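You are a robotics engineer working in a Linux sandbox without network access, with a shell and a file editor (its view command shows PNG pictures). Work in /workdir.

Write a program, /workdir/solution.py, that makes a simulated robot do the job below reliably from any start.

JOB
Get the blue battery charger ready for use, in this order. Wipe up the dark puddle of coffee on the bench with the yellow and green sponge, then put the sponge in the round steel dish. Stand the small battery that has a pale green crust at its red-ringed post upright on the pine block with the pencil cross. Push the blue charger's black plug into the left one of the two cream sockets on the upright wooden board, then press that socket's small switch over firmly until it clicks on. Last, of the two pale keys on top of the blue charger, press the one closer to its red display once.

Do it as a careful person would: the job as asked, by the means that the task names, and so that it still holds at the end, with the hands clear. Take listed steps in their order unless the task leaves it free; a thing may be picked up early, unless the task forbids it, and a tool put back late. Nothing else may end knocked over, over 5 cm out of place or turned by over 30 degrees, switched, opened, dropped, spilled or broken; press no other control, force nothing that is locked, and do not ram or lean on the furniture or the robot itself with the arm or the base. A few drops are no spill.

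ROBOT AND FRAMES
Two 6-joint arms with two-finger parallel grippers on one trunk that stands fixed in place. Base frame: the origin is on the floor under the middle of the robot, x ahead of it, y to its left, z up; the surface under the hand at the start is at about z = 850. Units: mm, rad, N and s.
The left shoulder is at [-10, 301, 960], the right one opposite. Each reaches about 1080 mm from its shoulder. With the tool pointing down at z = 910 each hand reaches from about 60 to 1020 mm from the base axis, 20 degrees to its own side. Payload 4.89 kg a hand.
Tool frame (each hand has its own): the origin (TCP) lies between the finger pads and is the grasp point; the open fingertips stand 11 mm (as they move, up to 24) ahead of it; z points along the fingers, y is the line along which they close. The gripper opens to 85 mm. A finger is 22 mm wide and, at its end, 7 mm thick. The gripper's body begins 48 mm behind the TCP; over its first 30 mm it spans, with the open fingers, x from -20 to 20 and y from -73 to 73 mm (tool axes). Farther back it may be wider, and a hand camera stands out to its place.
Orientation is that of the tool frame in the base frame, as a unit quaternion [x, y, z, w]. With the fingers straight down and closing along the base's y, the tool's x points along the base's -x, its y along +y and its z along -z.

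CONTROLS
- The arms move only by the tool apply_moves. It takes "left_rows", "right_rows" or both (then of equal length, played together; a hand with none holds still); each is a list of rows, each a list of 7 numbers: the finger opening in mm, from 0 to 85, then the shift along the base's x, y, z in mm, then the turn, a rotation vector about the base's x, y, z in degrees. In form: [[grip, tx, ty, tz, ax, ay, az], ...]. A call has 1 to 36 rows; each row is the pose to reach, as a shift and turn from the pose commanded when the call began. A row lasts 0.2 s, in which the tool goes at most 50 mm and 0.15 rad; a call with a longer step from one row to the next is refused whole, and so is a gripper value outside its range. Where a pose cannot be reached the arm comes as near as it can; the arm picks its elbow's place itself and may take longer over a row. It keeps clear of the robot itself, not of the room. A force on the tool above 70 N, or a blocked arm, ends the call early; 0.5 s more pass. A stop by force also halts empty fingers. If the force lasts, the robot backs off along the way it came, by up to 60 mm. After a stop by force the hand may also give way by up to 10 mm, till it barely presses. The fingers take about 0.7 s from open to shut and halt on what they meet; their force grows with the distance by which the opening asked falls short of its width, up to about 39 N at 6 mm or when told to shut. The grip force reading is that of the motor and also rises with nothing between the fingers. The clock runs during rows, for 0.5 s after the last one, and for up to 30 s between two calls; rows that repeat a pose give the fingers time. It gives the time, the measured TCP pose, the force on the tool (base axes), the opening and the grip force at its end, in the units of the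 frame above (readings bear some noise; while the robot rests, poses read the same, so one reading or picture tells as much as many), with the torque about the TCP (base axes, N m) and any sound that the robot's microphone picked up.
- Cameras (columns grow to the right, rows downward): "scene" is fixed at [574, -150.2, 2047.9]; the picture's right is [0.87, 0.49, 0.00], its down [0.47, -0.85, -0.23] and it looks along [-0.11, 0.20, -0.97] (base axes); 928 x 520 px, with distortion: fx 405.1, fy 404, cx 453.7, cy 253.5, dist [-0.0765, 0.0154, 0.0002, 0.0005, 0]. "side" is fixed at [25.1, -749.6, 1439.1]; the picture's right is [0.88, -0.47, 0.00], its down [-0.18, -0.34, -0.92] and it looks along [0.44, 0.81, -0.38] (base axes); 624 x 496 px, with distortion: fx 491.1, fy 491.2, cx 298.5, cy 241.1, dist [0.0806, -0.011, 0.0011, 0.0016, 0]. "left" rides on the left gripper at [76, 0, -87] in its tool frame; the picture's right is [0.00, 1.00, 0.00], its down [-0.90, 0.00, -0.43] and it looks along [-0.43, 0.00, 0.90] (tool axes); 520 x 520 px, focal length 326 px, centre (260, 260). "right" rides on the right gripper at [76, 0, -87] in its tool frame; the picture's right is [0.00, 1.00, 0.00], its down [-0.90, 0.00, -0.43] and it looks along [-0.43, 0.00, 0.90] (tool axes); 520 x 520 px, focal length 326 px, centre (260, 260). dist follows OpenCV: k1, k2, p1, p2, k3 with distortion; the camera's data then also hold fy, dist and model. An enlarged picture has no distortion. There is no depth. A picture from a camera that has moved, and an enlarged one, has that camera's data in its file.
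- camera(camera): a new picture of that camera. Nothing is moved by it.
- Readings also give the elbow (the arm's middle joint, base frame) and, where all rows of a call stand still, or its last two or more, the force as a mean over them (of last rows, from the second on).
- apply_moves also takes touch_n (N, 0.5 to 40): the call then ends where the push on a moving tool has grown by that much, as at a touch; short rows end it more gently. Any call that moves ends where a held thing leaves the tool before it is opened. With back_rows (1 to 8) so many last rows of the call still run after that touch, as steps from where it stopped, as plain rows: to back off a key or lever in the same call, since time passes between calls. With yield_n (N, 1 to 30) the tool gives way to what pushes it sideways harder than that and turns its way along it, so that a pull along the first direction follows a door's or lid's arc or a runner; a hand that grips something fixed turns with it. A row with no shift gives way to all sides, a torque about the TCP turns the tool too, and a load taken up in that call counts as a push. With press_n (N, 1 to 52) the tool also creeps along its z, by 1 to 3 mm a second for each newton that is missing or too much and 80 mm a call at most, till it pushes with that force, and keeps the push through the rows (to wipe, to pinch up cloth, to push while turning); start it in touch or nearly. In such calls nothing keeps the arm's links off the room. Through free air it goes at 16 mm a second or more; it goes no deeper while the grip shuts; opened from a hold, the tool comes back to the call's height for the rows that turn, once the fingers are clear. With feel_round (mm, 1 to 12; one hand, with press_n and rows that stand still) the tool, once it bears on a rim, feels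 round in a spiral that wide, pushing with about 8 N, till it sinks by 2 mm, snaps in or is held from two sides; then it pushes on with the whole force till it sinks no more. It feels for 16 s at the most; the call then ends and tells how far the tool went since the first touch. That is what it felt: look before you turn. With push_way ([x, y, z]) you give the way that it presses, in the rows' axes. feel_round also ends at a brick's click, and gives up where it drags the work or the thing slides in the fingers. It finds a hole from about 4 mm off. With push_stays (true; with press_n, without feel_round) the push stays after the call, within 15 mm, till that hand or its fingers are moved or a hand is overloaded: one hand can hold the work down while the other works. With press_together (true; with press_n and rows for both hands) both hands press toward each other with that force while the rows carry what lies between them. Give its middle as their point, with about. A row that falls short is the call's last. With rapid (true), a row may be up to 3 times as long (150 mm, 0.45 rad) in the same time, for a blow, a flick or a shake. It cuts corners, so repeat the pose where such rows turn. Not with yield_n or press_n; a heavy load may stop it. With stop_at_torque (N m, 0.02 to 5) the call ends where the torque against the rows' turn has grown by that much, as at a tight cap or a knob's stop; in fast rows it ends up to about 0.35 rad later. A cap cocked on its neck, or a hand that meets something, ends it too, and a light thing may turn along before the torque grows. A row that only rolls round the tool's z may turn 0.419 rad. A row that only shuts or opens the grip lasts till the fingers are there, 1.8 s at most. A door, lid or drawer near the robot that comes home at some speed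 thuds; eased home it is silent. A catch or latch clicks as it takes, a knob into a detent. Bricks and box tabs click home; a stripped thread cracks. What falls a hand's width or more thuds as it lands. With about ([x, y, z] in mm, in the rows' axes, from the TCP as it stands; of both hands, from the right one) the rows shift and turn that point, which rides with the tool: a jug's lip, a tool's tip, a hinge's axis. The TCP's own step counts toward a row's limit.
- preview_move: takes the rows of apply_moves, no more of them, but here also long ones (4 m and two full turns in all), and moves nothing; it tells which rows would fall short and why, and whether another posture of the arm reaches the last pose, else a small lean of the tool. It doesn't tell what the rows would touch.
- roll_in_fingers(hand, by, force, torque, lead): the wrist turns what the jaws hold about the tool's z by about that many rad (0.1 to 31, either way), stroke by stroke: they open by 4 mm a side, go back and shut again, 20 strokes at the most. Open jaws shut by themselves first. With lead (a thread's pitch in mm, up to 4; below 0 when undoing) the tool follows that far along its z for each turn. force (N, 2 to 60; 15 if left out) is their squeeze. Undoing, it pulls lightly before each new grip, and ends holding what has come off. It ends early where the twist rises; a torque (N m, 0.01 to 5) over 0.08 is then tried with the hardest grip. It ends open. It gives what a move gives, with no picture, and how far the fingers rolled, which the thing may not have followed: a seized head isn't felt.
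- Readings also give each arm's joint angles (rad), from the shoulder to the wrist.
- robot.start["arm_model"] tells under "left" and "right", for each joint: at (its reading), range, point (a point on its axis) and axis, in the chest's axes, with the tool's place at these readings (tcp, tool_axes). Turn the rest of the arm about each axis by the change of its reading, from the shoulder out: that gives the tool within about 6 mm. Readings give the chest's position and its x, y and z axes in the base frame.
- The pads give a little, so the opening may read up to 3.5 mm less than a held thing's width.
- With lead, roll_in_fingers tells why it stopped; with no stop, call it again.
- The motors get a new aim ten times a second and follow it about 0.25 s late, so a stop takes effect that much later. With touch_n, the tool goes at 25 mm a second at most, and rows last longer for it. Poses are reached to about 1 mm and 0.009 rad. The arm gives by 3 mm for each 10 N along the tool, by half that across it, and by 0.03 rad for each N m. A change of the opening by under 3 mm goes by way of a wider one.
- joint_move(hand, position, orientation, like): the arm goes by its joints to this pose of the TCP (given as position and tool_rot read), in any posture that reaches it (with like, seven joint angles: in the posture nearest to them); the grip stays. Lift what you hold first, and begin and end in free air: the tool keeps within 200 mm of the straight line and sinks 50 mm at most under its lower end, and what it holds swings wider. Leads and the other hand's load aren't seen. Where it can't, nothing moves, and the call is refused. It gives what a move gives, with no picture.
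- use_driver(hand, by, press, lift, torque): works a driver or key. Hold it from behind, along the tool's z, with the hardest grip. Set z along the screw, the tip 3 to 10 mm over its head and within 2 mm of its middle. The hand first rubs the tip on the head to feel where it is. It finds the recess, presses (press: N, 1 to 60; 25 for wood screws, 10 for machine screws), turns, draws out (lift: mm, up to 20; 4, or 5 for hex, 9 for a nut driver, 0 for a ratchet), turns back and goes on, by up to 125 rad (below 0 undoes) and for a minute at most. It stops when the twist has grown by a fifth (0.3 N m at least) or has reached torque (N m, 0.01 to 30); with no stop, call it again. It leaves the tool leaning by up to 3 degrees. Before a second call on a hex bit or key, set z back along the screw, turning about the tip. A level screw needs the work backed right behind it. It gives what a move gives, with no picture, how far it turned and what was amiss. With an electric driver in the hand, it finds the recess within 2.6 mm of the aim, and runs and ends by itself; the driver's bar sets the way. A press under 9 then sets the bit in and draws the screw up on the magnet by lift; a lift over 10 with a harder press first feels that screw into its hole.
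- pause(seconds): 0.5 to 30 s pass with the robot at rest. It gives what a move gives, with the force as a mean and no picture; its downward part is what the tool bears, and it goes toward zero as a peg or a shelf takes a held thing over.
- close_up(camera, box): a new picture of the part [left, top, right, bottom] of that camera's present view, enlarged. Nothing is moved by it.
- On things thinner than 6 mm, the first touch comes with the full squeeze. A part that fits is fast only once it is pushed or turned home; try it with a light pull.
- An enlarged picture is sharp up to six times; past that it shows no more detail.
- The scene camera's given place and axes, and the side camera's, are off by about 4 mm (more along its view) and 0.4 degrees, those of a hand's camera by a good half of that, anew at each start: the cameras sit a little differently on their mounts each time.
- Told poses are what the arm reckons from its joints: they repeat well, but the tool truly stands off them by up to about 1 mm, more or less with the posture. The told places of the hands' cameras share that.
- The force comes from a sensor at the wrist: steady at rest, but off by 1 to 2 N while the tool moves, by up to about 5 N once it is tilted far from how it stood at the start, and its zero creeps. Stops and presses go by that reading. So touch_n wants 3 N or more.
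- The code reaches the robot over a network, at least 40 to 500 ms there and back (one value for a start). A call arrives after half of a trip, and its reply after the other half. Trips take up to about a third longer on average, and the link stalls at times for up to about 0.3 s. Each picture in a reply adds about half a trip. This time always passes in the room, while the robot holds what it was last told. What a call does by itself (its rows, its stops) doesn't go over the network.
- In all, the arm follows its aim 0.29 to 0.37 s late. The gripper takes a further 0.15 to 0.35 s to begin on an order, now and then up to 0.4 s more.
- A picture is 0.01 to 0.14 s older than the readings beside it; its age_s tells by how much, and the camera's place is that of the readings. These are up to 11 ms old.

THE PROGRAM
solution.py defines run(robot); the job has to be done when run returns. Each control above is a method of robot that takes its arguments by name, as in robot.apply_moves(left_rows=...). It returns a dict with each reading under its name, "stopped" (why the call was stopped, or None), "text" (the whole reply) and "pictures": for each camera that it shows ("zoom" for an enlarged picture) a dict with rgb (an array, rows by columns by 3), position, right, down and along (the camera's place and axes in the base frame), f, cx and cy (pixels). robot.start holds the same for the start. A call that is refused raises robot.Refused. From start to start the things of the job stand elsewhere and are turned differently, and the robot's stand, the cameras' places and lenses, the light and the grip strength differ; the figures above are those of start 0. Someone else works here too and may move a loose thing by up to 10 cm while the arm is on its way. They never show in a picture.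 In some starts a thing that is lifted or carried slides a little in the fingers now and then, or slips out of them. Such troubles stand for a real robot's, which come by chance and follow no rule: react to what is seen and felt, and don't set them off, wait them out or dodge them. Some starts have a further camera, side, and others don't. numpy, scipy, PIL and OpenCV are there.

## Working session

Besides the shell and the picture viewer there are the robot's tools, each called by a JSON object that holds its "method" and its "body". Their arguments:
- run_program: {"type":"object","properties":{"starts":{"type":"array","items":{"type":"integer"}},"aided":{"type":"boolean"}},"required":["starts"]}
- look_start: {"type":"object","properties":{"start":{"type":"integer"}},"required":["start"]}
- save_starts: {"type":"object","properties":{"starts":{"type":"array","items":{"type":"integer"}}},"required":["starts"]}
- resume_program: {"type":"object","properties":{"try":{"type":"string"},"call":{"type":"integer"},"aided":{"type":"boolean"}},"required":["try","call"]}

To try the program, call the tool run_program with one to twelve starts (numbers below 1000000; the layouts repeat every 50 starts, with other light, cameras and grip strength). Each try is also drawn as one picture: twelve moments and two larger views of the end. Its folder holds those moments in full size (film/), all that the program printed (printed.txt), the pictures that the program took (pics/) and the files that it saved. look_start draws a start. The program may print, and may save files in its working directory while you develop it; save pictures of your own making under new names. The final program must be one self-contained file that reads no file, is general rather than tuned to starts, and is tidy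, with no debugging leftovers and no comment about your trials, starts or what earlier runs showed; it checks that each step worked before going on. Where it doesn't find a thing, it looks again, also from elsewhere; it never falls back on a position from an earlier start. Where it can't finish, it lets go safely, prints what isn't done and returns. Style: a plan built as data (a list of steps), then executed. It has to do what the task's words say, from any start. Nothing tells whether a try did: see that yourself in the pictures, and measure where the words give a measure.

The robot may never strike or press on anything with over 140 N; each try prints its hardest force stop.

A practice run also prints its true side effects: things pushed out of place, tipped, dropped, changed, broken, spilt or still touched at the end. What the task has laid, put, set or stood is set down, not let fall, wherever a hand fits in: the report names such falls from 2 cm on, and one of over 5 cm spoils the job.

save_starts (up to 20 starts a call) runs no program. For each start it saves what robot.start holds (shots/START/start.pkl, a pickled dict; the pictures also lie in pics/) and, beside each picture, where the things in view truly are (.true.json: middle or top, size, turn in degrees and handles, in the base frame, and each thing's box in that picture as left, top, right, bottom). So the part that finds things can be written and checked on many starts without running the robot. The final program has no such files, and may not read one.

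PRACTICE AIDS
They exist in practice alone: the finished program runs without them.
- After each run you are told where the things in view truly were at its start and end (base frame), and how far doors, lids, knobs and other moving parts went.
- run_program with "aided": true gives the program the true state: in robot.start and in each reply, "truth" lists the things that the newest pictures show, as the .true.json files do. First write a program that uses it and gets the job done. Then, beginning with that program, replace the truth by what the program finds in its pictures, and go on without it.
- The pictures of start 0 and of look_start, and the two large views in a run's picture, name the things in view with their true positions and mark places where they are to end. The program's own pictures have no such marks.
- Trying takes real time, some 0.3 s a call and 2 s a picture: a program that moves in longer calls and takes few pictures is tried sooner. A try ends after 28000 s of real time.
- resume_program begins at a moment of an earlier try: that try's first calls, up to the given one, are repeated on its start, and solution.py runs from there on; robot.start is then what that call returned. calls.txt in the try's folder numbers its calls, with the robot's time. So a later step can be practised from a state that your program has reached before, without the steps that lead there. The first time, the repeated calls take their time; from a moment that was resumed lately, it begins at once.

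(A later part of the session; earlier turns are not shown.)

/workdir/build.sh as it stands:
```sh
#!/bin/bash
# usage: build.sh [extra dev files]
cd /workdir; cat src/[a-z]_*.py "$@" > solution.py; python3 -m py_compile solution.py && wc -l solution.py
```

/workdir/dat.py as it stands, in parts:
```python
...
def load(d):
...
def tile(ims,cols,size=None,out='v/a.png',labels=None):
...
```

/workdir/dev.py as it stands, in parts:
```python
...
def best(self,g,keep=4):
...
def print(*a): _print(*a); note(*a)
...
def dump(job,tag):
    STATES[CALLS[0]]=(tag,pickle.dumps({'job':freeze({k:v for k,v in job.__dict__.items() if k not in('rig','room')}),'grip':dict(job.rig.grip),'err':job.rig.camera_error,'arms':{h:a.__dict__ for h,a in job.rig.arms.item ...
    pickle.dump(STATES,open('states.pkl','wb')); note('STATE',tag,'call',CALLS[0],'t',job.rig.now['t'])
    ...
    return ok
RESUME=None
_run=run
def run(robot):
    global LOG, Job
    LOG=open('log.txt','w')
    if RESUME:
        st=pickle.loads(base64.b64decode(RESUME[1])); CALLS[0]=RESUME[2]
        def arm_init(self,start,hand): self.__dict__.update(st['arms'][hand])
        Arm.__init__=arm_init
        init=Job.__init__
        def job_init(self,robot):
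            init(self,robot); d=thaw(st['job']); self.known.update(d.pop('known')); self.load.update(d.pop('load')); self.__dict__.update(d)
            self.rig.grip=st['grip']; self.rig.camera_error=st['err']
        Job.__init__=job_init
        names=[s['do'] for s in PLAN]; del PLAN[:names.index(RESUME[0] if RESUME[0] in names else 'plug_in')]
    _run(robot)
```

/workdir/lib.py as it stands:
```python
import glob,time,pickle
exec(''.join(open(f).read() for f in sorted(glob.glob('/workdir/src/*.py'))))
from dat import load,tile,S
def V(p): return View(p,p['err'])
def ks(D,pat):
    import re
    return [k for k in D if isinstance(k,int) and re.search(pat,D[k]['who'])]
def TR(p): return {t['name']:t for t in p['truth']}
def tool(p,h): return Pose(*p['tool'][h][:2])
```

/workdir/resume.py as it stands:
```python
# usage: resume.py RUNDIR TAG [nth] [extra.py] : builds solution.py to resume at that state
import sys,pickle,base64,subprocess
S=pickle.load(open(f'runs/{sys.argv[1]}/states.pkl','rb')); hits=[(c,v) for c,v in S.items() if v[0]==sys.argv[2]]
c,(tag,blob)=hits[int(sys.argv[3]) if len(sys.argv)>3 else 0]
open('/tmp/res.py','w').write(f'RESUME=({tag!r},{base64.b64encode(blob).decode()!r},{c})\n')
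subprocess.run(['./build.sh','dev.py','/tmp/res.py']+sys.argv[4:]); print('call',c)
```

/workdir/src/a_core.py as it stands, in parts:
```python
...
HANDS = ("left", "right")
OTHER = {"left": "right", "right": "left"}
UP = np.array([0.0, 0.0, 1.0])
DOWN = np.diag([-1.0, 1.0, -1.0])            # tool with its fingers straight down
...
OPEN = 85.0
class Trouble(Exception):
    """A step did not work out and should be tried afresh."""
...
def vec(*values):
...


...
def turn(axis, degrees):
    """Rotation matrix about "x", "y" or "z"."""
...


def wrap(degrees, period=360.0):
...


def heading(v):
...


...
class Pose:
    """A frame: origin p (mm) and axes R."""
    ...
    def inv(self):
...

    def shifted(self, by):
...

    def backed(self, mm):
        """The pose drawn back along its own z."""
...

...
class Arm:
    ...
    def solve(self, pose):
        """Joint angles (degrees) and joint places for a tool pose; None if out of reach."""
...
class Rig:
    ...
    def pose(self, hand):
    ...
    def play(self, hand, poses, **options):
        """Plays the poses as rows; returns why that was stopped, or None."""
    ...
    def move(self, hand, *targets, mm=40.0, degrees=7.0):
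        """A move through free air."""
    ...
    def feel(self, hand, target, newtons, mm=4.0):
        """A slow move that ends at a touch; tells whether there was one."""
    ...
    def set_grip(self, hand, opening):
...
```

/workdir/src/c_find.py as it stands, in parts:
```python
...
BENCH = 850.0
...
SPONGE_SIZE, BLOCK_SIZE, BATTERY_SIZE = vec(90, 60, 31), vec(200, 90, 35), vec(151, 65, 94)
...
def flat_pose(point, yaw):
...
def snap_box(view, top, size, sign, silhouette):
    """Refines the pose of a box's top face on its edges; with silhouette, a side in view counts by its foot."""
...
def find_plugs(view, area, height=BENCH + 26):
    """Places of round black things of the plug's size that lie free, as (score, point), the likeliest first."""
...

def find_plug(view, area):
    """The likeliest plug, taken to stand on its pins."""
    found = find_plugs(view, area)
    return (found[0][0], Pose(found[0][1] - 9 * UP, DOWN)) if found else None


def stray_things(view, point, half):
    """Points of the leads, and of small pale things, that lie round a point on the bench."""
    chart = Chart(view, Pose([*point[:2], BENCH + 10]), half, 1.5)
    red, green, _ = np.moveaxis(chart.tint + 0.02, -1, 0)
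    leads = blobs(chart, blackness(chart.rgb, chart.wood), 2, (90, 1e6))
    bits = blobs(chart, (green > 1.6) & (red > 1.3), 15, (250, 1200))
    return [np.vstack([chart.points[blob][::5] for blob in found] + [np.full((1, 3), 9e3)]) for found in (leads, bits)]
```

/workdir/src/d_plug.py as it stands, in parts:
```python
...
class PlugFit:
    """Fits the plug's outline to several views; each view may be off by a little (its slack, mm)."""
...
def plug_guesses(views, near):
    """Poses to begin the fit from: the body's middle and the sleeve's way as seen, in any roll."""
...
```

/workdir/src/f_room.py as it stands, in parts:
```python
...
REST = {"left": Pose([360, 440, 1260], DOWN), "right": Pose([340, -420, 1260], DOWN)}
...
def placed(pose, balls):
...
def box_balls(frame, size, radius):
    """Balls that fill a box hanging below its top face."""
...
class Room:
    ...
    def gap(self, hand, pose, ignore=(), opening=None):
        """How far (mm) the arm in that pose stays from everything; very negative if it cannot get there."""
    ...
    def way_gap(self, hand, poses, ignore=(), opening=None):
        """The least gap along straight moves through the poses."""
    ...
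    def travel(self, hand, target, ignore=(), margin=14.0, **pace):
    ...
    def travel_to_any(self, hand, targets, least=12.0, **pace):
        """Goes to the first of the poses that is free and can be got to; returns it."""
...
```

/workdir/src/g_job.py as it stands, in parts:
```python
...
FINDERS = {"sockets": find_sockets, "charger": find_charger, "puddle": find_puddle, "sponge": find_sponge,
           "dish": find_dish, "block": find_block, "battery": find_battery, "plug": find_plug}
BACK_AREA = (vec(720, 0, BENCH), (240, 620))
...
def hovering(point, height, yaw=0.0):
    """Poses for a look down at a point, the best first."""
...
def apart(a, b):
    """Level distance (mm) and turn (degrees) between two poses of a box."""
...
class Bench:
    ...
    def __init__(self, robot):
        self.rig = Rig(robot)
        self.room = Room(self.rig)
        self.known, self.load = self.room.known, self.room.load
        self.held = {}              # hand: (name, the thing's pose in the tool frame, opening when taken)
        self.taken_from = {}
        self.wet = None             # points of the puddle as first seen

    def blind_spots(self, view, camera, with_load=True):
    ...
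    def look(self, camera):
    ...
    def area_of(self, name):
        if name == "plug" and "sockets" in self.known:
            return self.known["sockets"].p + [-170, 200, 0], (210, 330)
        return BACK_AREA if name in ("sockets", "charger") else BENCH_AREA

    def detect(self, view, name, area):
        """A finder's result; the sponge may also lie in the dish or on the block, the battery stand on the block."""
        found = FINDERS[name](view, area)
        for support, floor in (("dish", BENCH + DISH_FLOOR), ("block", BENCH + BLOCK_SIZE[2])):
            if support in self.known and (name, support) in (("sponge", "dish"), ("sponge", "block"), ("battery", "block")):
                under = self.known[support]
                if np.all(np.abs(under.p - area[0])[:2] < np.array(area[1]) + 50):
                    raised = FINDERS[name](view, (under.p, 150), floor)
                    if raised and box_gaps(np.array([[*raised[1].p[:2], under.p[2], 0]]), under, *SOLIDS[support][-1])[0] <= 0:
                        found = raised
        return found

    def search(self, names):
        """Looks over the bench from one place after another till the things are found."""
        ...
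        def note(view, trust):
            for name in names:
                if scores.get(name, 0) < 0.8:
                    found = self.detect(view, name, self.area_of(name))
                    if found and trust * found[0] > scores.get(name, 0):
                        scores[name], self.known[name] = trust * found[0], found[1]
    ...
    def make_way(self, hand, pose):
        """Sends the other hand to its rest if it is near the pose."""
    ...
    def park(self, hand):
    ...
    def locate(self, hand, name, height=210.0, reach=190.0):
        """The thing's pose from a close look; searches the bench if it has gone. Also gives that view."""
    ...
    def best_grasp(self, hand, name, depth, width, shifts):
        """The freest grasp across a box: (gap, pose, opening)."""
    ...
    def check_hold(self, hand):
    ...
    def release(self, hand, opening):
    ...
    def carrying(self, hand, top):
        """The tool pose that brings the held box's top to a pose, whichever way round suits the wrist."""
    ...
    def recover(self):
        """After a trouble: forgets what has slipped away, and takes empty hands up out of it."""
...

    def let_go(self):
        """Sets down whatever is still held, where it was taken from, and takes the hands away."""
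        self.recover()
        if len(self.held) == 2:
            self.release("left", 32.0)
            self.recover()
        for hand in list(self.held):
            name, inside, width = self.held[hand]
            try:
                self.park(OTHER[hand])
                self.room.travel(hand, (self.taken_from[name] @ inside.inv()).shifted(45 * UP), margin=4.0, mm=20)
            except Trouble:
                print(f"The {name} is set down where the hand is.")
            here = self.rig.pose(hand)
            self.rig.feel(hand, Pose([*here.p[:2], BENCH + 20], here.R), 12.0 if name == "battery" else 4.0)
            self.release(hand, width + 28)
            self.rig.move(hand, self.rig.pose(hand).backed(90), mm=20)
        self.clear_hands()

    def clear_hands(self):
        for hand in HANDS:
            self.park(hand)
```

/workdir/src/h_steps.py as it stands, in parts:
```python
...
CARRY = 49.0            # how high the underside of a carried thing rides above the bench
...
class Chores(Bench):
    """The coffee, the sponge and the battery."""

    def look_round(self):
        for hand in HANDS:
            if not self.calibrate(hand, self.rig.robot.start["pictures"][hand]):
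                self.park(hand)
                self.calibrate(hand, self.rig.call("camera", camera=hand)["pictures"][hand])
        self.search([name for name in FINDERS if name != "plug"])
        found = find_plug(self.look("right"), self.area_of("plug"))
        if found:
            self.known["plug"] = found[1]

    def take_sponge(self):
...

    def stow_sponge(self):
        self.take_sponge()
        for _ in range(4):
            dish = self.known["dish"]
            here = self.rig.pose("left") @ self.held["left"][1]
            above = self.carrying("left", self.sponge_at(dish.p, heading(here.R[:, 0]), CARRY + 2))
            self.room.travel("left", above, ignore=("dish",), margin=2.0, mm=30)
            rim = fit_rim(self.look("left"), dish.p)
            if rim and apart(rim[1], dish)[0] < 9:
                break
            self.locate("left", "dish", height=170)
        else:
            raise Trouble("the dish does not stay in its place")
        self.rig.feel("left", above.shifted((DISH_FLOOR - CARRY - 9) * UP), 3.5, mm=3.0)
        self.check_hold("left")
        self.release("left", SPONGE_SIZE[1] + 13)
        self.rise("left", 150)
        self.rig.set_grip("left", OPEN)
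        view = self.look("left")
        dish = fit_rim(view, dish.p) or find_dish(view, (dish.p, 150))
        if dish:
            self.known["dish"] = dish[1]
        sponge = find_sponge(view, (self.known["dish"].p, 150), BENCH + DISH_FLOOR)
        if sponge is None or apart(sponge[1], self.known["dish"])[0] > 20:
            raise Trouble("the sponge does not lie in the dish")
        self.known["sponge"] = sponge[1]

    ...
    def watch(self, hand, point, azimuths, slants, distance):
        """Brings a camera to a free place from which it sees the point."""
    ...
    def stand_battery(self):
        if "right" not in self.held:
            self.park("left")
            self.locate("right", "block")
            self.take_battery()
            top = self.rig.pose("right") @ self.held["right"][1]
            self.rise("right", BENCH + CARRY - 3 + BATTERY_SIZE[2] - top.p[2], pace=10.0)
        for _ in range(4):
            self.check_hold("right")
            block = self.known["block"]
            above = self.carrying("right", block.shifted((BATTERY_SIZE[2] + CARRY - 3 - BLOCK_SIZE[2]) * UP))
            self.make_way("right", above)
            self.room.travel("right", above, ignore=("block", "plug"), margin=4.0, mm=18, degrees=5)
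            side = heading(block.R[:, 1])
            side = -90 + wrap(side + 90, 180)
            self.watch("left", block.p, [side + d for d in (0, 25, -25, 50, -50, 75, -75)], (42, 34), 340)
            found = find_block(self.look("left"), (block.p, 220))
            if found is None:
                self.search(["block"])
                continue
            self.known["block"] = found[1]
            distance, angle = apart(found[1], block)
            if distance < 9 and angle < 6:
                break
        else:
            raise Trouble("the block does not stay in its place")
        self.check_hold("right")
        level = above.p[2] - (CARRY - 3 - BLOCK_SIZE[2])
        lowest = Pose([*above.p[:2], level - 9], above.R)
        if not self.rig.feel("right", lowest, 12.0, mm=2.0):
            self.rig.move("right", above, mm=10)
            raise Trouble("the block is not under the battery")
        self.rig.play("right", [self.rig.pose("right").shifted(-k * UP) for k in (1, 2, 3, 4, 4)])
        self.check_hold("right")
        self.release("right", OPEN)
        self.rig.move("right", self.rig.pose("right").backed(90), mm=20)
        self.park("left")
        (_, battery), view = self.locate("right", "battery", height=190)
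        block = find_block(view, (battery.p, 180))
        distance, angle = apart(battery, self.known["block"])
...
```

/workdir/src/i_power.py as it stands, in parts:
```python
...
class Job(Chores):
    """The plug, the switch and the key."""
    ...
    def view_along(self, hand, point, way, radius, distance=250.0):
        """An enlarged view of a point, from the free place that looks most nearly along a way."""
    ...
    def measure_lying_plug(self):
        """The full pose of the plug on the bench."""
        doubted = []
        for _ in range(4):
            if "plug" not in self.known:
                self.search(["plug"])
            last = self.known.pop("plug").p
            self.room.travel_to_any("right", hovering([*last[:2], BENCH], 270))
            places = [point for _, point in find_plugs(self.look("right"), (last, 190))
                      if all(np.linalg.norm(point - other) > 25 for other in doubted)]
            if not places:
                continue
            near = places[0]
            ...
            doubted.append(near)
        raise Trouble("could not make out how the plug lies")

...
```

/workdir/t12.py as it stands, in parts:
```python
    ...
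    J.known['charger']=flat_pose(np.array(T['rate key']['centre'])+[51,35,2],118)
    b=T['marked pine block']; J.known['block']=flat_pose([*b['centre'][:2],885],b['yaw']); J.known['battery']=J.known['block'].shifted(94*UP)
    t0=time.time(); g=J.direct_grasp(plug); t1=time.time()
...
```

```bash
cd /workdir; for s in 3 5 2; do echo == $s; sed -n '/STATE stand_battery/,$p' runs/007_start$s/log.txt | sed -n '11,17p' | cut -c1-330; done; grep -n "wipe <" runs/007_start2/log.txt | cut -c1-130; tail -3 runs/007_start3/calls.txt | cut -c1-300; ls runs/007_start3
```

```text
== 3
44 t120.4 r [495.6, -235.7, 922.3] F[-0.1, 0.9, -0.3] o85.3/0.0 {'touch_n': 7.0} feel < reach_round < take_battery < stand_battery  
45 t122.7 r [495.8, -235.7, 922.4] F[0.1, 0.6, 0.0] o64.3/27.7  set_grip < close_on < take_battery < stand_battery  
46 t125.4 r [495.6, -236.5, 968.1] F[0.1, 0.6, -22.3] o64.3/27.6  move < rise < stand_battery  
47 t130.8 r [371.5, -23.5, 968.5] F[0.2, 0.1, -22.2] o64.3/27.6  move < travel < stand_battery  
48 t135.3 l [370.3, 105.7, 1076.0] F[0.0, 0.1, 0.3] o85.3/0.1  move < travel_to_any < watch < stand_battery  
49 pic left picture < look < stand_battery
50 t141.5 l [380.4, 330.7, 1299.7] F[-0.2, -0.5, -0.1] o85.3/0.1  move < travel < search < stand_battery  
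== 5
44 t103.2 r [496.8, -237.1, 921.8] F[0.8, 0.5, 0.6] o85.3/0.0 {'touch_n': 7.0} feel < reach_round < take_battery < stand_battery  
45 t105.8 r [496.5, -237.2, 921.9] F[-3.6, 1.0, 2.2] o64.5/31.4  set_grip < close_on < take_battery < stand_battery  
46 t108.2 r [497.0, -237.4, 967.3] F[0.8, 1.0, -21.9] o64.5/31.5  move < rise < stand_battery  
47 t113.2 r [302.1, 16.5, 968.4] F[-0.1, 0.1, -21.8] o64.5/31.1  move < travel < stand_battery  
48 t117.8 l [338.8, 141.0, 1076.0] F[1.3, 0.6, 0.6] o85.3/0.0  move < travel_to_any < watch < stand_battery  
49 pic left picture < look < stand_battery
50 t123.6 l [380.2, 330.7, 1300.6] F[-0.5, 0.2, -0.1] o85.3/0.1  move < travel < search < stand_battery  
== 2
54 t143.5 r [511.7, -270.6, 922.6] F[0.3, 0.0, 0.7] o85.1/0.1 {'touch_n': 7.0} feel < reach_round < take_battery < stand_battery  
55 t145.8 r [510.9, -270.7, 922.4] F[-0.2, 0.5, 0.6] o64.4/40.9  set_grip < close_on < take_battery < stand_battery  
56 t148.4 r [511.4, -271.1, 968.3] F[0.0, 0.2, -22.1] o64.4/40.0  move < rise < stand_battery  
57 t153.3 r [392.5, -18.3, 968.3] F[0.1, -0.1, -21.6] o64.4/40.6  move < travel < stand_battery  
58 t157.2 l [310.8, 81.2, 1075.9] F[-0.6, 0.4, -0.7] o85.1/0.0  move < travel_to_any < watch < stand_battery  
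59 pic left picture < look < stand_battery
60 t162.4 l [379.9, 330.9, 1299.9] F[-0.3, -0.1, -0.3] o85.1/0.0  move < travel < search < stand_battery  
21:18 t48.1 l [546.2, 99.2, 930.6] F[-0.1, -0.5, -0.2] o45.5/6.1  move < travel < wipe < wipe_up_coffee  
22:19 t50.4 l [546.2, 99.2, 896.8] F[-0.1, -0.2, 0.1] o45.5/6.1  move < wipe < wipe_up_coffee  
23:20 t52.9 l [546.3, 99.0, 884.5] F[0.1, -0.2, 2.5] o44.9/7.0 {'touch_n': 4.0} feel < wipe < wipe_up_coffee STOP stopped in row 8
24:21 t61.0 l [521.7, 127.4, 879.2] F[-2.2, 3.9, 5.8] o45.5/7.0 {'press_n': 6.0} wipe < wipe_up_coffee  
25:22 t69.1 l [512.2, 158.0, 879.2] F[1.8, -3.5, 5.4] o45.5/7.6 {'press_n': 6.0} wipe < wipe_up_coffee  
26:23 t73.5 l [544.8, 101.5, 878.6] F[-2.6, 3.8, 6.6] o45.9/7.4 {'press_n': 6.0} wipe < wipe_up_coffee  
27:24 t75.8 l [545.1, 100.7, 928.0] F[0.0, 0.1, -0.7] o45.2/5.5  move < rise < wipe < wipe_up_coffee  
32:29 t85.4 l [471.4, 123.2, 931.2] F[0.1, -0.3, -0.1] o45.2/5.8  move < travel < wipe < wipe_up_coffee  
33:30 t87.7 l [471.5, 123.2, 895.7] F[-0.1, -0.1, -0.6] o45.2/5.2  move < wipe < wipe_up_coffee  
34:31 t90.2 l [471.9, 123.0, 884.6] F[-0.7, 0.6, 1.1] o45.5/6.8 {'touch_n': 4.0} feel < wipe < wipe_up_coffee STOP stopped in row 
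35:32 t93.0 l [470.9, 122.1, 881.0] F[-1.3, -2.4, 4.7] o45.5/7.0 {'press_n': 6.0} wipe < wipe_up_coffee  
36:33 t95.3 l [470.7, 123.2, 930.1] F[-0.1, 0.1, -1.0] o45.2/6.0  move < rise < wipe < wipe_up_coffee  
88 242.3 s apply_moves
89 244.9 s apply_moves
90 249.5 s apply_moves
calls.txt
data.pkl
film
film.png
log.txt
pics
printed.txt
solution.py
states.pkl
```

```bash
cd /workdir && cat >> lib.py <<'E'
def thaw(o):
    if isinstance(o,tuple) and len(o)==3 and isinstance(o[0],str) and o[0]=='POSE': return Pose(o[1],o[2])
    if isinstance(o,dict): return {k:thaw(v) for k,v in o.items()}
    if isinstance(o,(list,tuple)): return type(o)(thaw(v) for v in o)
    return o
class Rob: pass
def put(J,h,P,opening=85.):
    J.rig.now=dict(J.rig.now); J.rig.now[h+'_position']=P.p; J.rig.now[h+'_tool_rot']=Rotation.from_matrix(P.R).as_quat(); J.rig.now[h+'_opening']=opening
def job_at(run,tag,nth=0):
    SS=pickle.load(open(f'runs/{run}/states.pkl','rb')); c,(t,blob)=[(c,v) for c,v in SS.items() if v[0]==tag][nth]; st=pickle.loads(blob)
    r=Rob(); r.start=pickle.load(open('shots/0/start.pkl','rb')); J=Job(r)
    for h in HANDS: J.rig.arms[h].__dict__.update(st['arms'][h]); put(J,h,REST[h])
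    d=thaw(st['job']); J.known.update(d.pop('known')); J.load.update(d.pop('load')); J.__dict__.update(d); J.rig.camera_error=st['err']
    return J
E
python3 - <<'E'
exec(open('lib.py').read())
J=job_at('007_start5','stand_battery'); g,P,o=J.best_grasp('right','battery',22,65,(0,)); put(J,'right',P.shifted(46*UP),64)
ins=P.inv()@J.known['battery']; J.held['right']=('battery',ins,64); J.load['right']=('battery',placed(ins,box_balls(Pose(),BATTERY_SIZE,16.)))
for f in(0,180):
    T=J.known['block'].shifted(105*UP)@Pose(R=turn('z',f))@ins.inv(); print(T.p,J.rig.arms['right'].solve(T)['joints'].round(),J.room.gap('right',T,('block','plug')),J.room.way_gap('right',[J.rig.pose('right'),T],('block','plug')))
print(J.rig.arms['right'].solve(P)['joints'].round(),J.room.gap('right',J.rig.pose('right'),('block','plug')),{k:v.p.round() for k,v in J.known.items()})
E
```

```text
[302.57039335  15.82740784 968.        ] [  45.    4.  112.  116.   90. -119.] 52.0 33.91561136286464
[302.57039335  15.82740784 968.        ] [ 45.   4. 112. 116.  90.  61.] 52.0 33.91561136286464
[  6.   4. 120. 124.  90. -89.] 33.91561136286458 {'charger': array([835., 360., 942.]), 'puddle': array([510., 200., 850.]), 'sponge': array([341., 555., 895.]), 'dish': array([339., 556., 892.]), 'block': array([303.,  16., 885.]), 'sockets': array([ 638., -202.,  986.]), 'battery': array([ 498., -242.,  944.]), 'plug': array([678., 242., 867.])}
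```

```bash
cd /workdir && sed -n '/STATE stand_battery/,$p' runs/007_start3/log.txt | sed -n '18,28p' | cut -c1-250; python3 - <<'E'
exec(open('lib.py').read())
ims=[]
for s,k in((3,49),(5,49),(2,59)):
    D=load(f'runs/007_start{s}'); ims.append(D[k]['rgb'])
D=load('runs/007_start2')
for k in ks(D,'still_wet'): ims.append(D[k]['rgb'][:260])
tile(ims,3,None)
E
```

```text
51 pic left picture < look < search < stand_battery
52 t151.3 r [380.2, -170.2, 1300.3] F[-0.7, 0.7, -22.2] o64.3/28.2  move < travel < search < stand_battery  
53 pic right picture < look < search < stand_battery
54 t159.3 r [372.6, -7.9, 968.4] F[0.7, 0.2, -22.0] o64.3/28.0  move < travel < stand_battery  
55 t163.6 l [370.5, 120.9, 1076.2] F[0.1, 0.3, 0.2] o85.3/0.0  move < travel_to_any < watch < stand_battery  
56 pic left picture < look < stand_battery
57 t169.6 l [380.4, 330.1, 1299.6] F[0.1, 0.0, 0.0] o85.3/0.0  move < travel < search < stand_battery  
58 pic left picture < look < search < stand_battery
59 t175.8 r [380.1, -170.0, 1299.1] F[0.6, 0.3, -22.5] o64.3/27.8  move < travel < search < stand_battery  
60 pic right picture < look < search < stand_battery
61 t185.2 r [177.5, 53.5, 968.9] F[0.1, 0.7, -22.5] o64.3/27.2  move < travel < stand_battery  
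```

View /workdir/v/a.png

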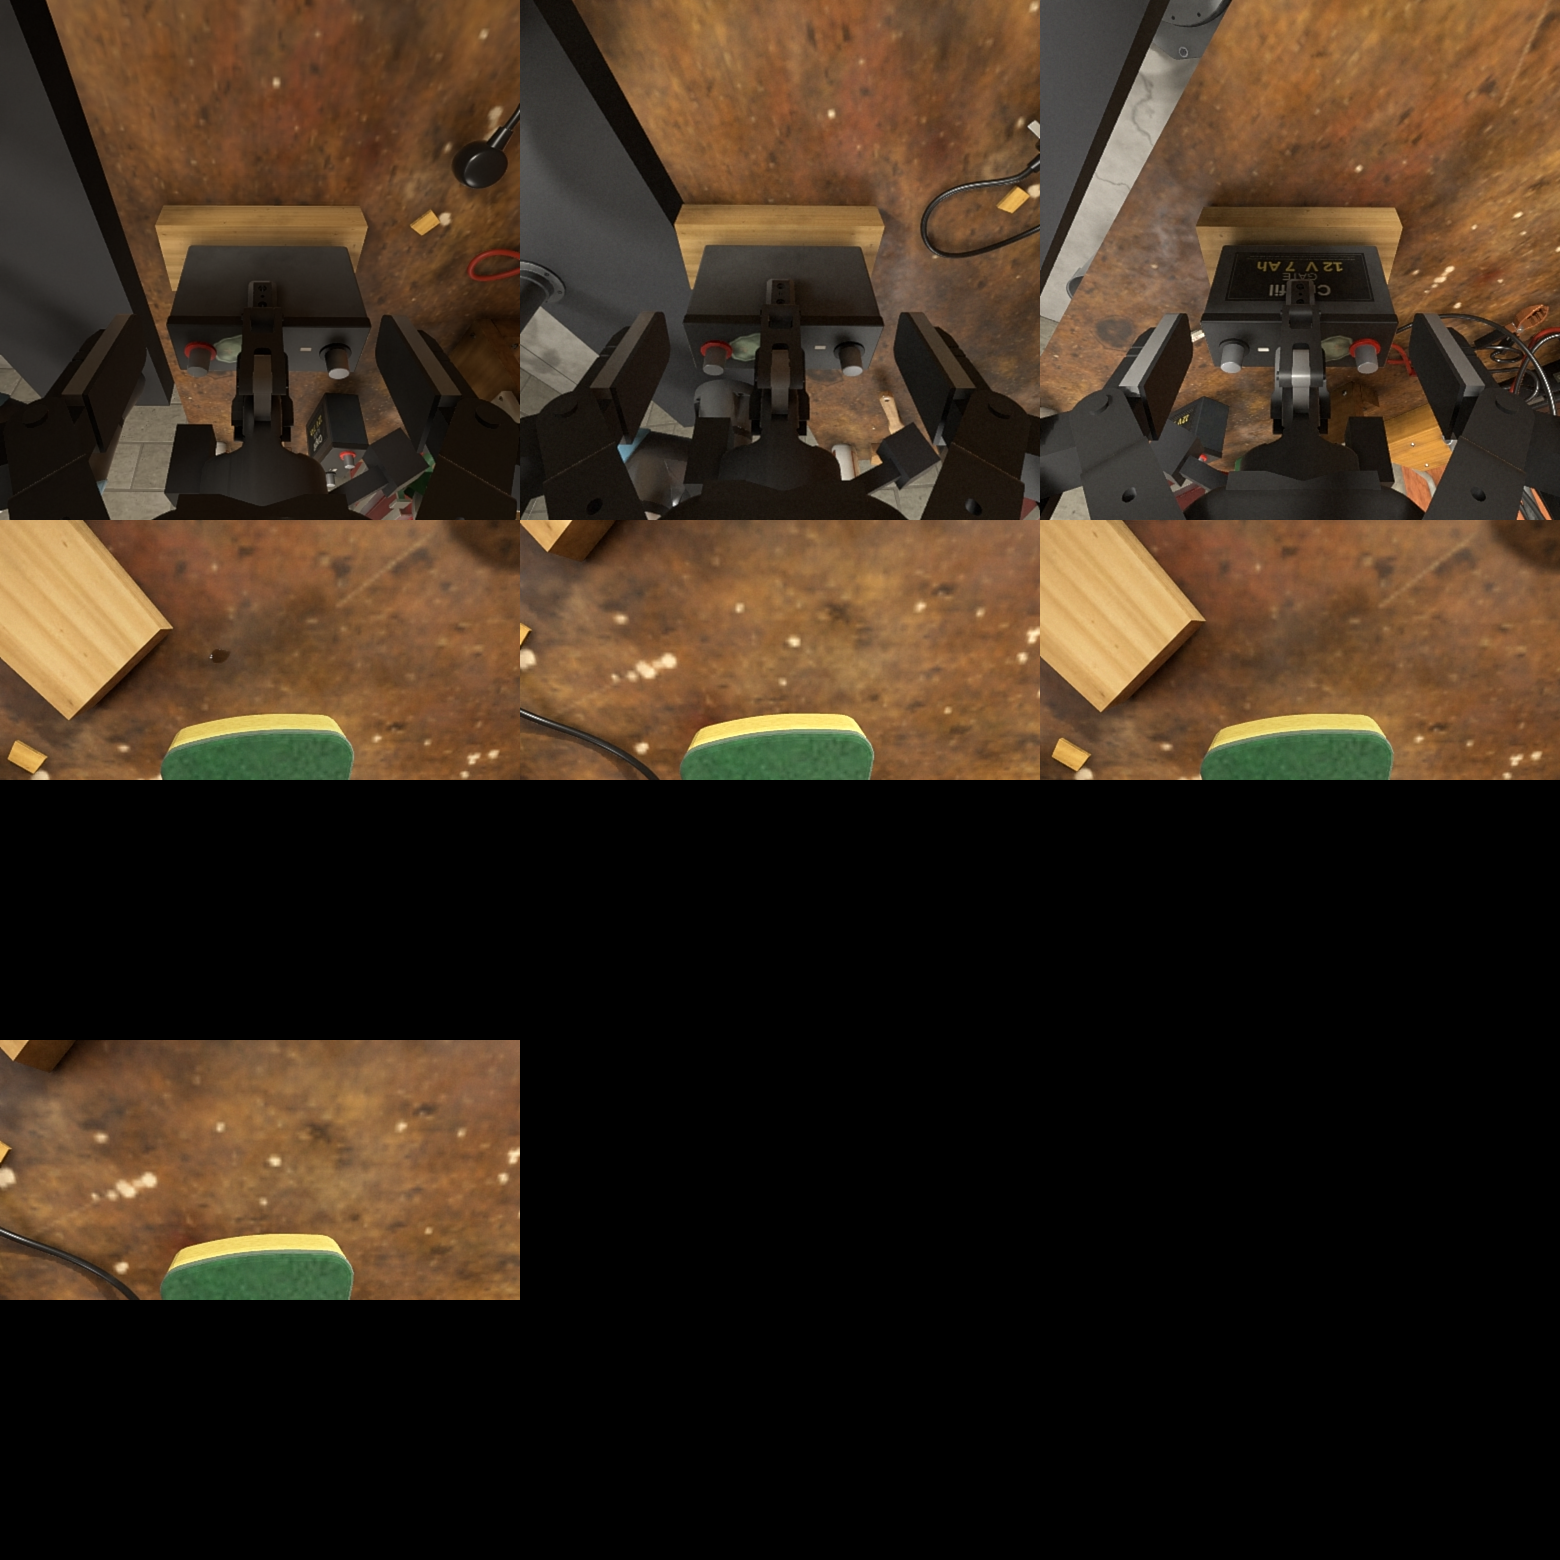

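```bash
cd /workdir && python3 - <<'E'
s=open('src/g_job.py').read()
s=s.replace('''        if name == "plug" and "sockets" in self.known:
            return self.known["sockets"].p + [-170, 200, 0], (210, 330)
''','''        if name == "plug":
            return self.known["sockets"].p + [-130, 220, 0], (260, 400)
''')
s=s.replace('''        found = FINDERS[name](view, area)
        for support''','''        if name == "plug":
            return self.likeliest_plug(view, area)
        found = FINDERS[name](view, area)
        for support''')
s=s.replace('''    def detect(self''','''    def likeliest_plug(self, view, area):
        """The best sighting of the plug that has not proved false; one among the leads at the back counts less."""
        front = self.known["sockets"].p[0]
        found = [(score * (1.0 if point[0] < front else 0.6), Pose(point - 9 * UP, DOWN))
                 for score, point in find_plugs(view, area)
                 if all(np.linalg.norm((point - other)[:2]) > 25 for other in self.no_plug_at)]
        return max(found, key=lambda sighting: sighting[0]) if found else None

    def detect(self''')
s=s.replace(''', "battery": find_battery, "plug": find_plug}''',''', "battery": find_battery}''')
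s=s.replace('''        self.taken_from = {}
''','''        self.taken_from, self.no_plug_at = {}, []
''')
s=s.replace('''        for name in names:
            self.known.pop(name, None)
''','''        if self.held:
            self.put_back()
            raise Trouble(f"the {names[0]} is no longer where it was")
        for name in names:
            self.known.pop(name, None)
''')
a=s.index('    def let_go'); b=s.index('    def clear_hands')
s=s[:a]+'''    def put_back(self):
        """Sets down whatever is held, where it was taken from."""
        if len(self.held) == 2:
            self.release("left", 32.0)
            self.recover()
        for hand in list(self.held):
            name, inside, width = self.held[hand]
            try:
                self.park(OTHER[hand])
                self.room.travel(hand, (self.taken_from[name] @ inside.inv()).shifted(45 * UP), margin=4.0, mm=20)
            except Trouble:
                print(f"The {name} is set down where the hand is.")
            here = self.rig.pose(hand)
            self.rig.feel(hand, Pose([*here.p[:2], BENCH + 20], here.R), 12.0 if name == "battery" else 4.0)
            self.release(hand, width + 28)
            self.rig.move(hand, self.rig.pose(hand).backed(90), mm=20)
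            self.rig.set_grip(hand, OPEN)

    def let_go(self):
        self.recover()
        self.put_back()
        self.clear_hands()

'''+s[b:]
open('src/g_job.py','w').write(s)
s=open('src/c_find.py').read()
a=s.index('def find_plug(view'); b=s.index('def stray_things')
s=s[:a]+s[b:]
open('src/c_find.py','w').write(s)
s=open('src/h_steps.py').read()
s=s.replace('''        self.search([name for name in FINDERS if name != "plug"])
        found = find_plug(self.look("right"), self.area_of("plug"))
''','''        self.search(list(FINDERS))
        found = self.likeliest_plug(self.look("right"), self.area_of("plug"))
''')
s=s.replace('''    def stow_sponge(self):
        self.take_sponge()
''','''    def stow_sponge(self):
        if "left" not in self.held:
            self.locate("left", "dish")
            self.take_sponge()
''')
a=s.index('        for _ in range(4):\n            self.check_hold("right")\n            block ='); 
s=s[:a]+'''        self.check_hold("right")
        block, spare = self.known["block"], CARRY - 3 - BLOCK_SIZE[2]
        above = self.carrying("right", block.shifted((BATTERY_SIZE[2] + spare) * UP))
        self.make_way("right", above)
        self.room.travel("right", above, ignore=("block", "plug"), margin=4.0, mm=18, degrees=5)
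        side = -90 + wrap(heading(block.R[:, 1]) + 90, 180)
        self.watch("left", block.p, [side + d for d in (0, 25, -25, 50, -50, 75, -75)], (42, 34), 340)
        seen, share = snap_box(self.look("left"), block, BLOCK_SIZE, 0, True)
        self.check_hold("right")
        in_place = share > 0.5 and apart(seen, block)[0] < 8 and apart(seen, block)[1] < 5
        if not (in_place and self.rig.feel("right", above.shifted((-spare - 9) * UP), 12.0, mm=2.0)):
            self.rig.move("right", above, mm=10)
            self.put_back()
            raise Trouble("the block is no longer where it was")
        self.rig.play("right", [self.rig.pose("right").shifted(-k * UP) for k in (1, 2, 3, 4, 4)])
        self.check_hold("right")
        self.release("right", OPEN)
        self.rig.move("right", self.rig.pose("right").backed(90), mm=20)
        self.park("left")
        (_, battery), _ = self.locate("right", "battery", height=190)
        distance, angle = apart(battery, block)
        if battery.p[2] < block.p[2] + BATTERY_SIZE[2] - 1 or distance > 16 or angle > 12:
            raise Trouble("the battery does not stand well on the block")
'''
open('src/h_steps.py','w').write(s)
s=open('src/i_power.py').read()
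a=s.index('        doubted = []'); b=s.index('        raise Trouble("could not make out how the plug lies")')
s=s[:a]+'''        for _ in range(4):
            if "plug" not in self.known:
                self.search(["plug"])
            last = self.known.pop("plug").p
            self.room.travel_to_any("right", hovering([*last[:2], BENCH], 270))
            found = self.likeliest_plug(self.look("right"), (last, 190))
            if found is None:
                continue
            self.known["plug"], near = found[1], found[1].p + 9 * UP
            views = [self.view_along("right", near, way, 62) for way in (vec(0.3, 1, -1), vec(1, 0, -1.2), vec(0.3, -1, -1))]
            plug, score = PlugFit(views).best(plug_guesses(views, near))
            if score > 0.56:
                self.known["plug"] = plug
                return plug
            self.no_plug_at.append(near)
        self.no_plug_at = []
'''+s[b:]
open('src/i_power.py','w').write(s)
E
python3 - <<'E'
exec(open('lib.py').read())
for s,k in((3,49),(5,49),(2,59)):
    D=load(f'runs/007_start{s}'); J=job_at(f'007_start{s}','stand_battery'); p=D[k]; T=TR(p); b=T['marked pine block']
    for h in HANDS: put(J,h,tool(p,h),p['tool'][h][2])
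    blk=flat_pose([*b['centre'][:2],885],b['yaw']); J.held['right']=('battery',tool(p,'right').inv()@blk.shifted(105*UP),64)
    v=J.blind_spots(V(p),'left'); o=[]
    for off in((0,0,0),(3,-3,2),(15,0,0),(0,15,0),(40,0,0),(0,50,0),(0,-50,0),(-60,60,0),(0,0,20)):
        B=flat_pose(blk.p+[off[0],off[1],0],b['yaw']+off[2]); r,sh=snap_box(v,B,BLOCK_SIZE,0,True); o.append('%.2f/%.0f/%.0f'%(sh,*apart(r,B)))
    print(s,o)
E
python3 resume.py 007_start3 stand_battery
```

```text
3 ['1.00/2/0', '1.00/3/2', '0.78/6/0', '0.53/3/0', '0.64/2/0', '0.36/1/2', '0.00/0/0', '0.35/8/0', '0.33/4/3']
5 ['1.00/1/0', '1.00/3/2', '0.74/6/0', '0.57/5/1', '0.36/2/3', '0.24/4/1', '0.41/4/0', '0.15/0/1', '0.43/6/2']
2 ['0.98/3/0', '0.99/3/2', '0.77/7/0', '0.33/2/0', '0.57/4/0', '0.31/2/1', '0.29/4/4', '0.41/4/0', '0.37/4/2']
1973 solution.py
call 34
```

```bash
cd /workdir && python3 - <<'E'
s=open('src/h_steps.py').read()
s=s.replace('''        in_place = share > 0.5 and apart(seen, block)[0] < 8 and apart(seen, block)[1] < 5
''','''        settled = self.block_doubted is not None and max(apart(self.block_doubted, block)) < 5
        in_place = settled or (share > 0.8 and apart(seen, block)[0] < 8 and apart(seen, block)[1] < 5)
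''').replace('''            self.rig.move("right", above, mm=10)
            self.put_back()
''','''            self.block_doubted = block
            self.rig.move("right", above, mm=10)
            self.put_back()
''').replace('''    """The coffee, the sponge and the battery."""
''','''    """The coffee, the sponge and the battery."""

    block_doubted = None
''').replace('''            if rim and apart(rim[1], dish)[0] < 9:
                break
            self.locate("left", "dish", height=170)
''','''            if rim and rim[0] > 0.6 and apart(rim[1], dish)[0] < 9:
                break
            self.locate("left", "dish", height=170)
            if apart(self.known["dish"], dish)[0] < 6:
                self.room.travel("left", above, ignore=("dish",), margin=2.0, mm=30)
                break
''')
open('src/h_steps.py','w').write(s)
s=open('dev.py').read()
s=s.replace("""    if RESUME:
""","""    if RESUMES:
        RESUME=min(RESUMES,key=lambda r:abs(r[3]-robot.start['t']))
""").replace("RESUME=None","RESUMES=None").replace("'grip':dict(job.rig.grip),","'t':job.rig.now['t'],'grip':dict(job.rig.grip),")
open('dev.py','w').write(s)
E
cat > resume.py <<'E'
# usage: resume.py RUNDIR:TAG[:nth] ... [extra.py] : builds solution.py to resume at those states
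import sys,pickle,base64,subprocess,re
R=[]
for a in sys.argv[1:]:
    if a.endswith('.py'): continue
    run,tag,*n=a.split(':'); S=pickle.load(open(f'runs/{run}/states.pkl','rb')); c,(tag,blob)=[(c,v) for c,v in S.items() if v[0]==tag][int(n[0]) if n else 0]
    t=float(re.search(rf'STATE {tag} call {c} t (\S+)',open(f'runs/{run}/log.txt').read()).group(1))
    R.append((tag,base64.b64encode(blob).decode(),c,t)); print(run,tag,'call',c,t)
open('/tmp/res.py','w').write(f'RESUMES={R!r}\n')
subprocess.run(['./build.sh','dev.py','/tmp/res.py']+[a for a in sys.argv[1:] if a.endswith('.py')])
E
python3 resume.py 007_start3:stand_battery 007_start5:stand_battery
```

```text
1981 solution.py
007_start3 stand_battery call 34 93.1
007_start5 stand_battery call 34 79.6
```

{"method": "resume_program", "body": {"try": "007_start3", "call": 34, "aided": true}}

```text
start 3: the program ran to its end; ended at 302 s after 80 calls; force stops 0; side effects: none; picture: runs/008_start3/film.png
truly, at the start (base frame, mm): sponge middle [284.0, 411.0, 866.0]; steel parts dish middle [448.0, 388.0, 871.0], turned 100.0 degrees; gate battery middle [495.0, -240.0, 897.0], turned -87.0 degrees; marked pine block middle [370.0, -23.0, 867.0], turned 0.0 degrees; blue charger plug middle [553.0, 86.0, 871.0], turned 165.0 degrees; inner bench outlet middle [648.0, -200.0, 1003.0], turned -90.0 degrees; inner bench outlet switch middle [625.0, -195.0, 1033.0], turned to 0.0 degrees (shut 0.0, open 48.0); rate key middle [781.0, 324.0, 940.0], slid to -0.0 (shut 0.0, open 2.0); blue charger mains cord middle [700.0, 186.0, 921.0]; outer bench outlet switch middle [625.0, -295.0, 1033.0], turned to 0.0 degrees (shut 0.0, open 48.0); start key middle [764.0, 303.0, 940.0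], slid to -0.0 (shut 0.0, open 2.0); cartridge fuse middle [384.0, -120.0, 857.0], turned -80.0 degrees; cartridge fuse middle [384.0, -195.0, 857.0], turned -105.0 degrees
truly, at the end (base frame, mm): sponge middle [454.0, 386.0, 880.0]; steel parts dish middle [448.0, 388.0, 871.0], turned 100.0 degrees; gate battery middle [373.0, -24.0, 932.0], turned 0.0 degrees; marked pine block middle [370.0, -23.0, 867.0], turned 0.0 degrees; blue charger plug middle [625.0, -200.0, 979.0], turned -90.0 degrees; inner bench outlet middle [648.0, -200.0, 1003.0], turned -90.0 degrees; inner bench outlet switch middle [625.0, -205.0, 1033.0], turned to 48.0 degrees (shut 0.0, open 48.0); rate key middle [781.0, 324.0, 940.0], slid to -0.0 (shut 0.0, open 2.0); spray bottle trigger middle [275.0, -623.0, 1075.0], turned to -0.0 degrees (shut 0.0, open 20.0); outer bench outlet switch middle [625.0, -295.0, 1033.0], turned to 0.0 degrees (shut 0.0, open 48.0); wire brush middle [400.0, -450.0, 870.0], turned -85.0 degrees; alarm battery middle [510.0, -450.0, 897.0], turned -98.0 degrees; degreaser spray middle [275.0, -660.0, 985.0], turned -90.0 degrees
truly, parts that move: inner bench outlet switch turns from 0 (shut) to 48 (open) degrees: 0 at the start, 0 to 48 on the way, 48 at the end; rate key slides from 0 (shut) to 2 (open) mm: -0 at the start, -0 to -0 on the way, -0 at the end; outer bench outlet switch turns from 0 (shut) to 48 (open) degrees: 0 at the start, 0 to 0 on the way, 0 at the end; start key slides from 0 (shut) to 2 (open) mm: -0 at the start, -0 to -0 on the way, -0 at the end; blue charger black clamp lever turns from 0 (shut) to 28 (open) degrees: -0 at the start, -0 to -0 on the way, -0 at the end; blue charger red clamp lever turns from 0 (shut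) to 28 (open) degrees: -0 at the start, -0 to -0 on the way, -0 at the end; drill trigger slides from 0 (shut) to 7 (open) mm: -0 at the start, -0 to -0 on the way, -0 at the end; multimeter dial turns from 0 (shut) to 180 (open) degrees: 0 at the start, 0 to 0 on the way, 0 at the end
Trying to push the plug into the left socket: the right hand has no room.
The job is done.
```

```bash
cd /workdir; sed -n '/STATE plug_in/,$p' runs/008_start3/log.txt | cut -c1-420 | sed 's/ < plug_in//; s/picture < //'
```

```text
   # STATE plug_in call 56 t 157.2
57 t162.5 r [553.4, -147.1, 1036.0] F[-1.2, -1.2, 1.0] o85.3/0.0  move < travel < measure_socket  
58 pic right close_measure_socket
59 pic right measure_socket
60 t166.2 r [552.9, -257.5, 1035.2] F[-1.2, -0.4, 1.4] o85.3/0.1  move < travel < measure_socket  
61 pic right close_measure_socket
62 pic right measure_socket
   # STATE take_plug call 62 t 166.2
   # Trying to push the plug into the left socket: the right hand has no room.
63 t169.6 r [552.8, -257.5, 1035.4] F[-1.1, -0.5, 1.5] o85.3/0.0 {'seconds': 1.0} recover  
64 t171.2 l [360.0, 439.8, 1259.9] F[-0.1, -0.1, -0.2] o85.3/0.1  set_grip < recover  
65 t172.9 r [552.8, -257.5, 1035.4] F[-1.4, -0.7, 1.3] o85.3/0.0  set_grip < recover  
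   # STATE take_plug call 65 t 172.9
66 t175.2 l [379.3, 330.0, 1300.1] F[0.0, 0.3, -0.4] o85.3/0.1  move < travel < search < measure_lying_plug < take_plug < g  
67 pic left look < search < measure_lying_plug < take_plug < g
68 t179.5 r [552.8, 83.9, 1119.9] F[0.5, 0.5, -0.1] o85.3/0.1  move < travel_to_any < measure_lying_plug < take_plug < g  
69 pic right look < measure_lying_plug < take_plug < g
70 t184.3 r [533.3, 0.3, 992.5] F[-0.3, -0.9, 0.1] o85.3/0.2  move < travel_to_any < view_along < measure_lying_plug < take_plug < g  
71 pic right close_view_along < measure_lying_plug < take_plug < g < plug
72 t188.8 r [497.2, 79.7, 1006.3] F[0.1, -0.1, -0.2] o85.3/0.0  move < travel_to_any < view_along < measure_lying_plug < take_plug < g  
73 pic right close_view_along < measure_lying_plug < take_plug < g < plug
74 t193.4 r [531.9, 159.3, 992.1] F[0.2, 1.0, -0.1] o85.3/0.1  move < travel_to_any < view_along < measure_lying_plug < take_plug < g  
75 pic right close_view_along < measure_lying_plug < take_plug < g < plug
   # fit 0.76 [0.8  0.75 0.57] [553.1   79.72 868.41] z [ 0.12 -0.14 -0.98] x [ 0.28  0.96 -0.1 ] vs first guess 171.28 [  2.29  -2.14 -24.77] off [0.61 0.48 1.27]
76 t198.4 r [529.5, 45.3, 962.3] F[-0.5, -0.6, 0.1] o85.3/0.0  move < travel < grasp_plug < take_plug < g  
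77 pic right close_grasp_plug < take_plug < g
78 t201.3 r [529.5, 45.4, 962.3] F[-0.6, -0.2, 0.0] o54.1/0.0  set_grip < grasp_plug < take_plug < g  
79 t203.6 r [537.2, 59.6, 929.3] F[-1.0, -1.1, 0.8] o54.1/0.1  move < grasp_plug < take_plug < g  
80 t207.0 r [546.4, 74.3, 895.7] F[-0.2, -1.2, 0.0] o54.1/0.1 {'touch_n': 6.0} feel < grasp_plug < take_plug < g  
81 t209.1 r [546.4, 74.3, 895.7] F[0.0, -1.2, 0.2] o35.4/27.5  set_grip < close_on < grasp_plug < take_plug < g  
82 t212.8 r [546.0, 74.6, 1031.2] F[-0.4, -0.7, -1.7] o34.7/27.8  move < rise < take_plug < g  
   # STATE insert_plug call 82 t 212.8
83 t219.6 r [523.8, -200.7, 995.3] F[-1.3, -0.2, 1.7] o34.3/27.6  move < travel < insert_plug < g  
84 t223.6 l [450.3, -37.2, 1076.3] F[-0.7, 1.0, 0.7] o85.3/0.0  move < travel_to_any < view_along < measure_held_plug < insert_plug <   
85 pic left close_view_along < measure_held_plug < insert_plug < g < plu
86 t226.9 l [545.1, -96.6, 1078.9] F[0.0, 0.1, 0.1] o85.3/0.1  move < travel_to_any < view_along < measure_held_plug < insert_plug <   
87 pic left close_view_along < measure_held_plug < insert_plug < g < plu
88 pic right close_measure_held_plug < insert_plug < g
   # fit 0.76 [0.75 0.82 0.71] [ 556.52 -201.43  984.6 ] z [ 1.   -0.02  0.09] x [ 0.09 -0.02 -1.  ] vs first guess 5.93 [ 5.78 -0.68 -1.7 ] off [2.14 2.17 0.2 ]
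89 t230.9 r [554.3, -200.7, 999.6] F[-1.9, -1.1, 1.3] o34.0/28.2  move < insert_plug < g  
90 t233.5 r [578.9, -201.8, 1000.2] F[-2.1, -0.9, 0.9] o34.0/27.9  move < insert_plug < g  
91 t240.5 r [602.8, -200.2, 1001.2] F[-5.8, -1.6, 1.8] o34.0/27.7 {'press_n': 30.0, 'push_way': [1, 0, 0], 'feel_round': 4.0} insert_plug < g STOP stopped in row 3 (right hand): it sank and bears again, or is held from two sides; the commanded pose is now t {'the right tool went since the first touch': [17.8, 1.2, 1.2], 'heard': 'snap', 'stopped in row 3 (right hand)': 'it sank and bears again, or is held f
   TEXT t: 240.5 | the right tool went since the first touch: [17.8, 1.2, 1.2] | heard: snap | stopped in row 3 (right hand): it sank and bears again, or is held from two sides; the commanded pose is now the measured one
92 t242.8 r [603.5, -200.2, 1000.3] F[-1.4, -1.3, 1.3] o54.1/0.0  set_grip < release < insert_plug < g  
93 t245.7 r [553.1, -200.9, 1049.0] F[-0.8, -0.6, 0.8] o54.1/0.0  move < insert_plug < g  
   # STATE switch_on call 93 t 245.7
94 t250.4 l [359.9, 439.7, 1259.8] F[0.1, -0.6, -0.1] o85.3/0.0  move < travel < park < switch_on  
95 t252.9 r [577.9, -170.9, 1110.3] F[-0.3, 0.0, 0.1] o54.1/0.0  move < travel < switch_on  
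96 t255.2 r [577.8, -170.9, 1110.5] F[-0.4, -0.1, 0.2] o0.0/20.3  set_grip < switch_on  
97 pic right close_switch_on
98 t258.8 r [607.6, -171.2, 1046.3] F[-0.8, 0.2, 0.6] o0.0/19.9  move < switch_on  
99 t262.4 r [606.6, -192.6, 1047.2] F[-0.7, 2.8, -0.1] o0.0/19.7 {'touch_n': 25.0} feel < switch_on STOP stopped in row 14 (right hand): the force on the tool changed by as much as was asked; the commanded pose now  {'heard': 'click', 'stopped in row 14 (right hand)': "the force on the tool changed by as much as was asked; the commanded pose now lies on the row's line, as far along as the tool got"}
   TEXT t: 262.4 | heard: click | stopped in row 14 (right hand): the force on the tool changed by as much as was asked; the commanded pose now lies on the row's line, as far along as the tool got
100 t264.1 r [608.2, -179.7, 1046.4] F[-0.5, -0.9, 0.2] o0.0/20.3  move < switch_on  
101 t266.6 r [578.4, -179.1, 1109.9] F[-0.4, -0.8, 0.1] o0.0/20.4  move < switch_on  
102 t269.3 r [578.2, -179.0, 1109.9] F[-0.8, -0.7, 0.3] o85.3/0.1  set_grip < switch_on  
103 pic right close_switch_on
   # STATE press_key call 103 t 269.3
104 t273.7 r [340.3, -419.5, 1259.9] F[0.0, 0.8, 0.1] o85.3/0.0  move < travel < park < press_key  
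105 t278.2 l [845.2, 328.0, 1071.8] F[-0.1, 0.2, -0.2] o85.3/0.1  move < travel_to_any < press_key  
106 pic left close_press_key
107 t281.9 l [783.1, 325.2, 1026.3] F[0.1, -0.7, -0.1] o85.3/0.0  move < travel < press_key  
108 t284.6 l [783.2, 325.2, 1026.3] F[0.6, -0.4, 0.0] o0.0/16.1  set_grip < press_key  
109 t287.2 l [782.9, 325.2, 975.4] F[0.1, -0.4, 0.2] o0.0/16.1  move < press_key  
110 t291.7 l [783.0, 324.3, 996.6] F[-0.2, -0.2, -0.3] o0.0/16.1 {'touch_n': 7.0, 'back_rows': 3} press_key  {'heard': 'click'}
   TEXT t: 291.7 | a touch in row 11; it went on from row 12 | heard: click
111 t294.2 l [782.6, 324.2, 1076.1] F[0.5, -0.5, -0.6] o0.0/15.3  move < press_key  
112 t296.9 l [782.7, 324.3, 1076.1] F[0.3, -0.4, -0.1] o85.3/0.1  set_grip < press_key  
113 pic left close_press_key
   # STATE clear_hands call 113 t 296.9
114 t301.7 l [360.2, 439.6, 1259.9] F[0.6, -0.7, -0.1] o85.3/0.0  move < travel < park < clear_hands  
   # The job is done.
```

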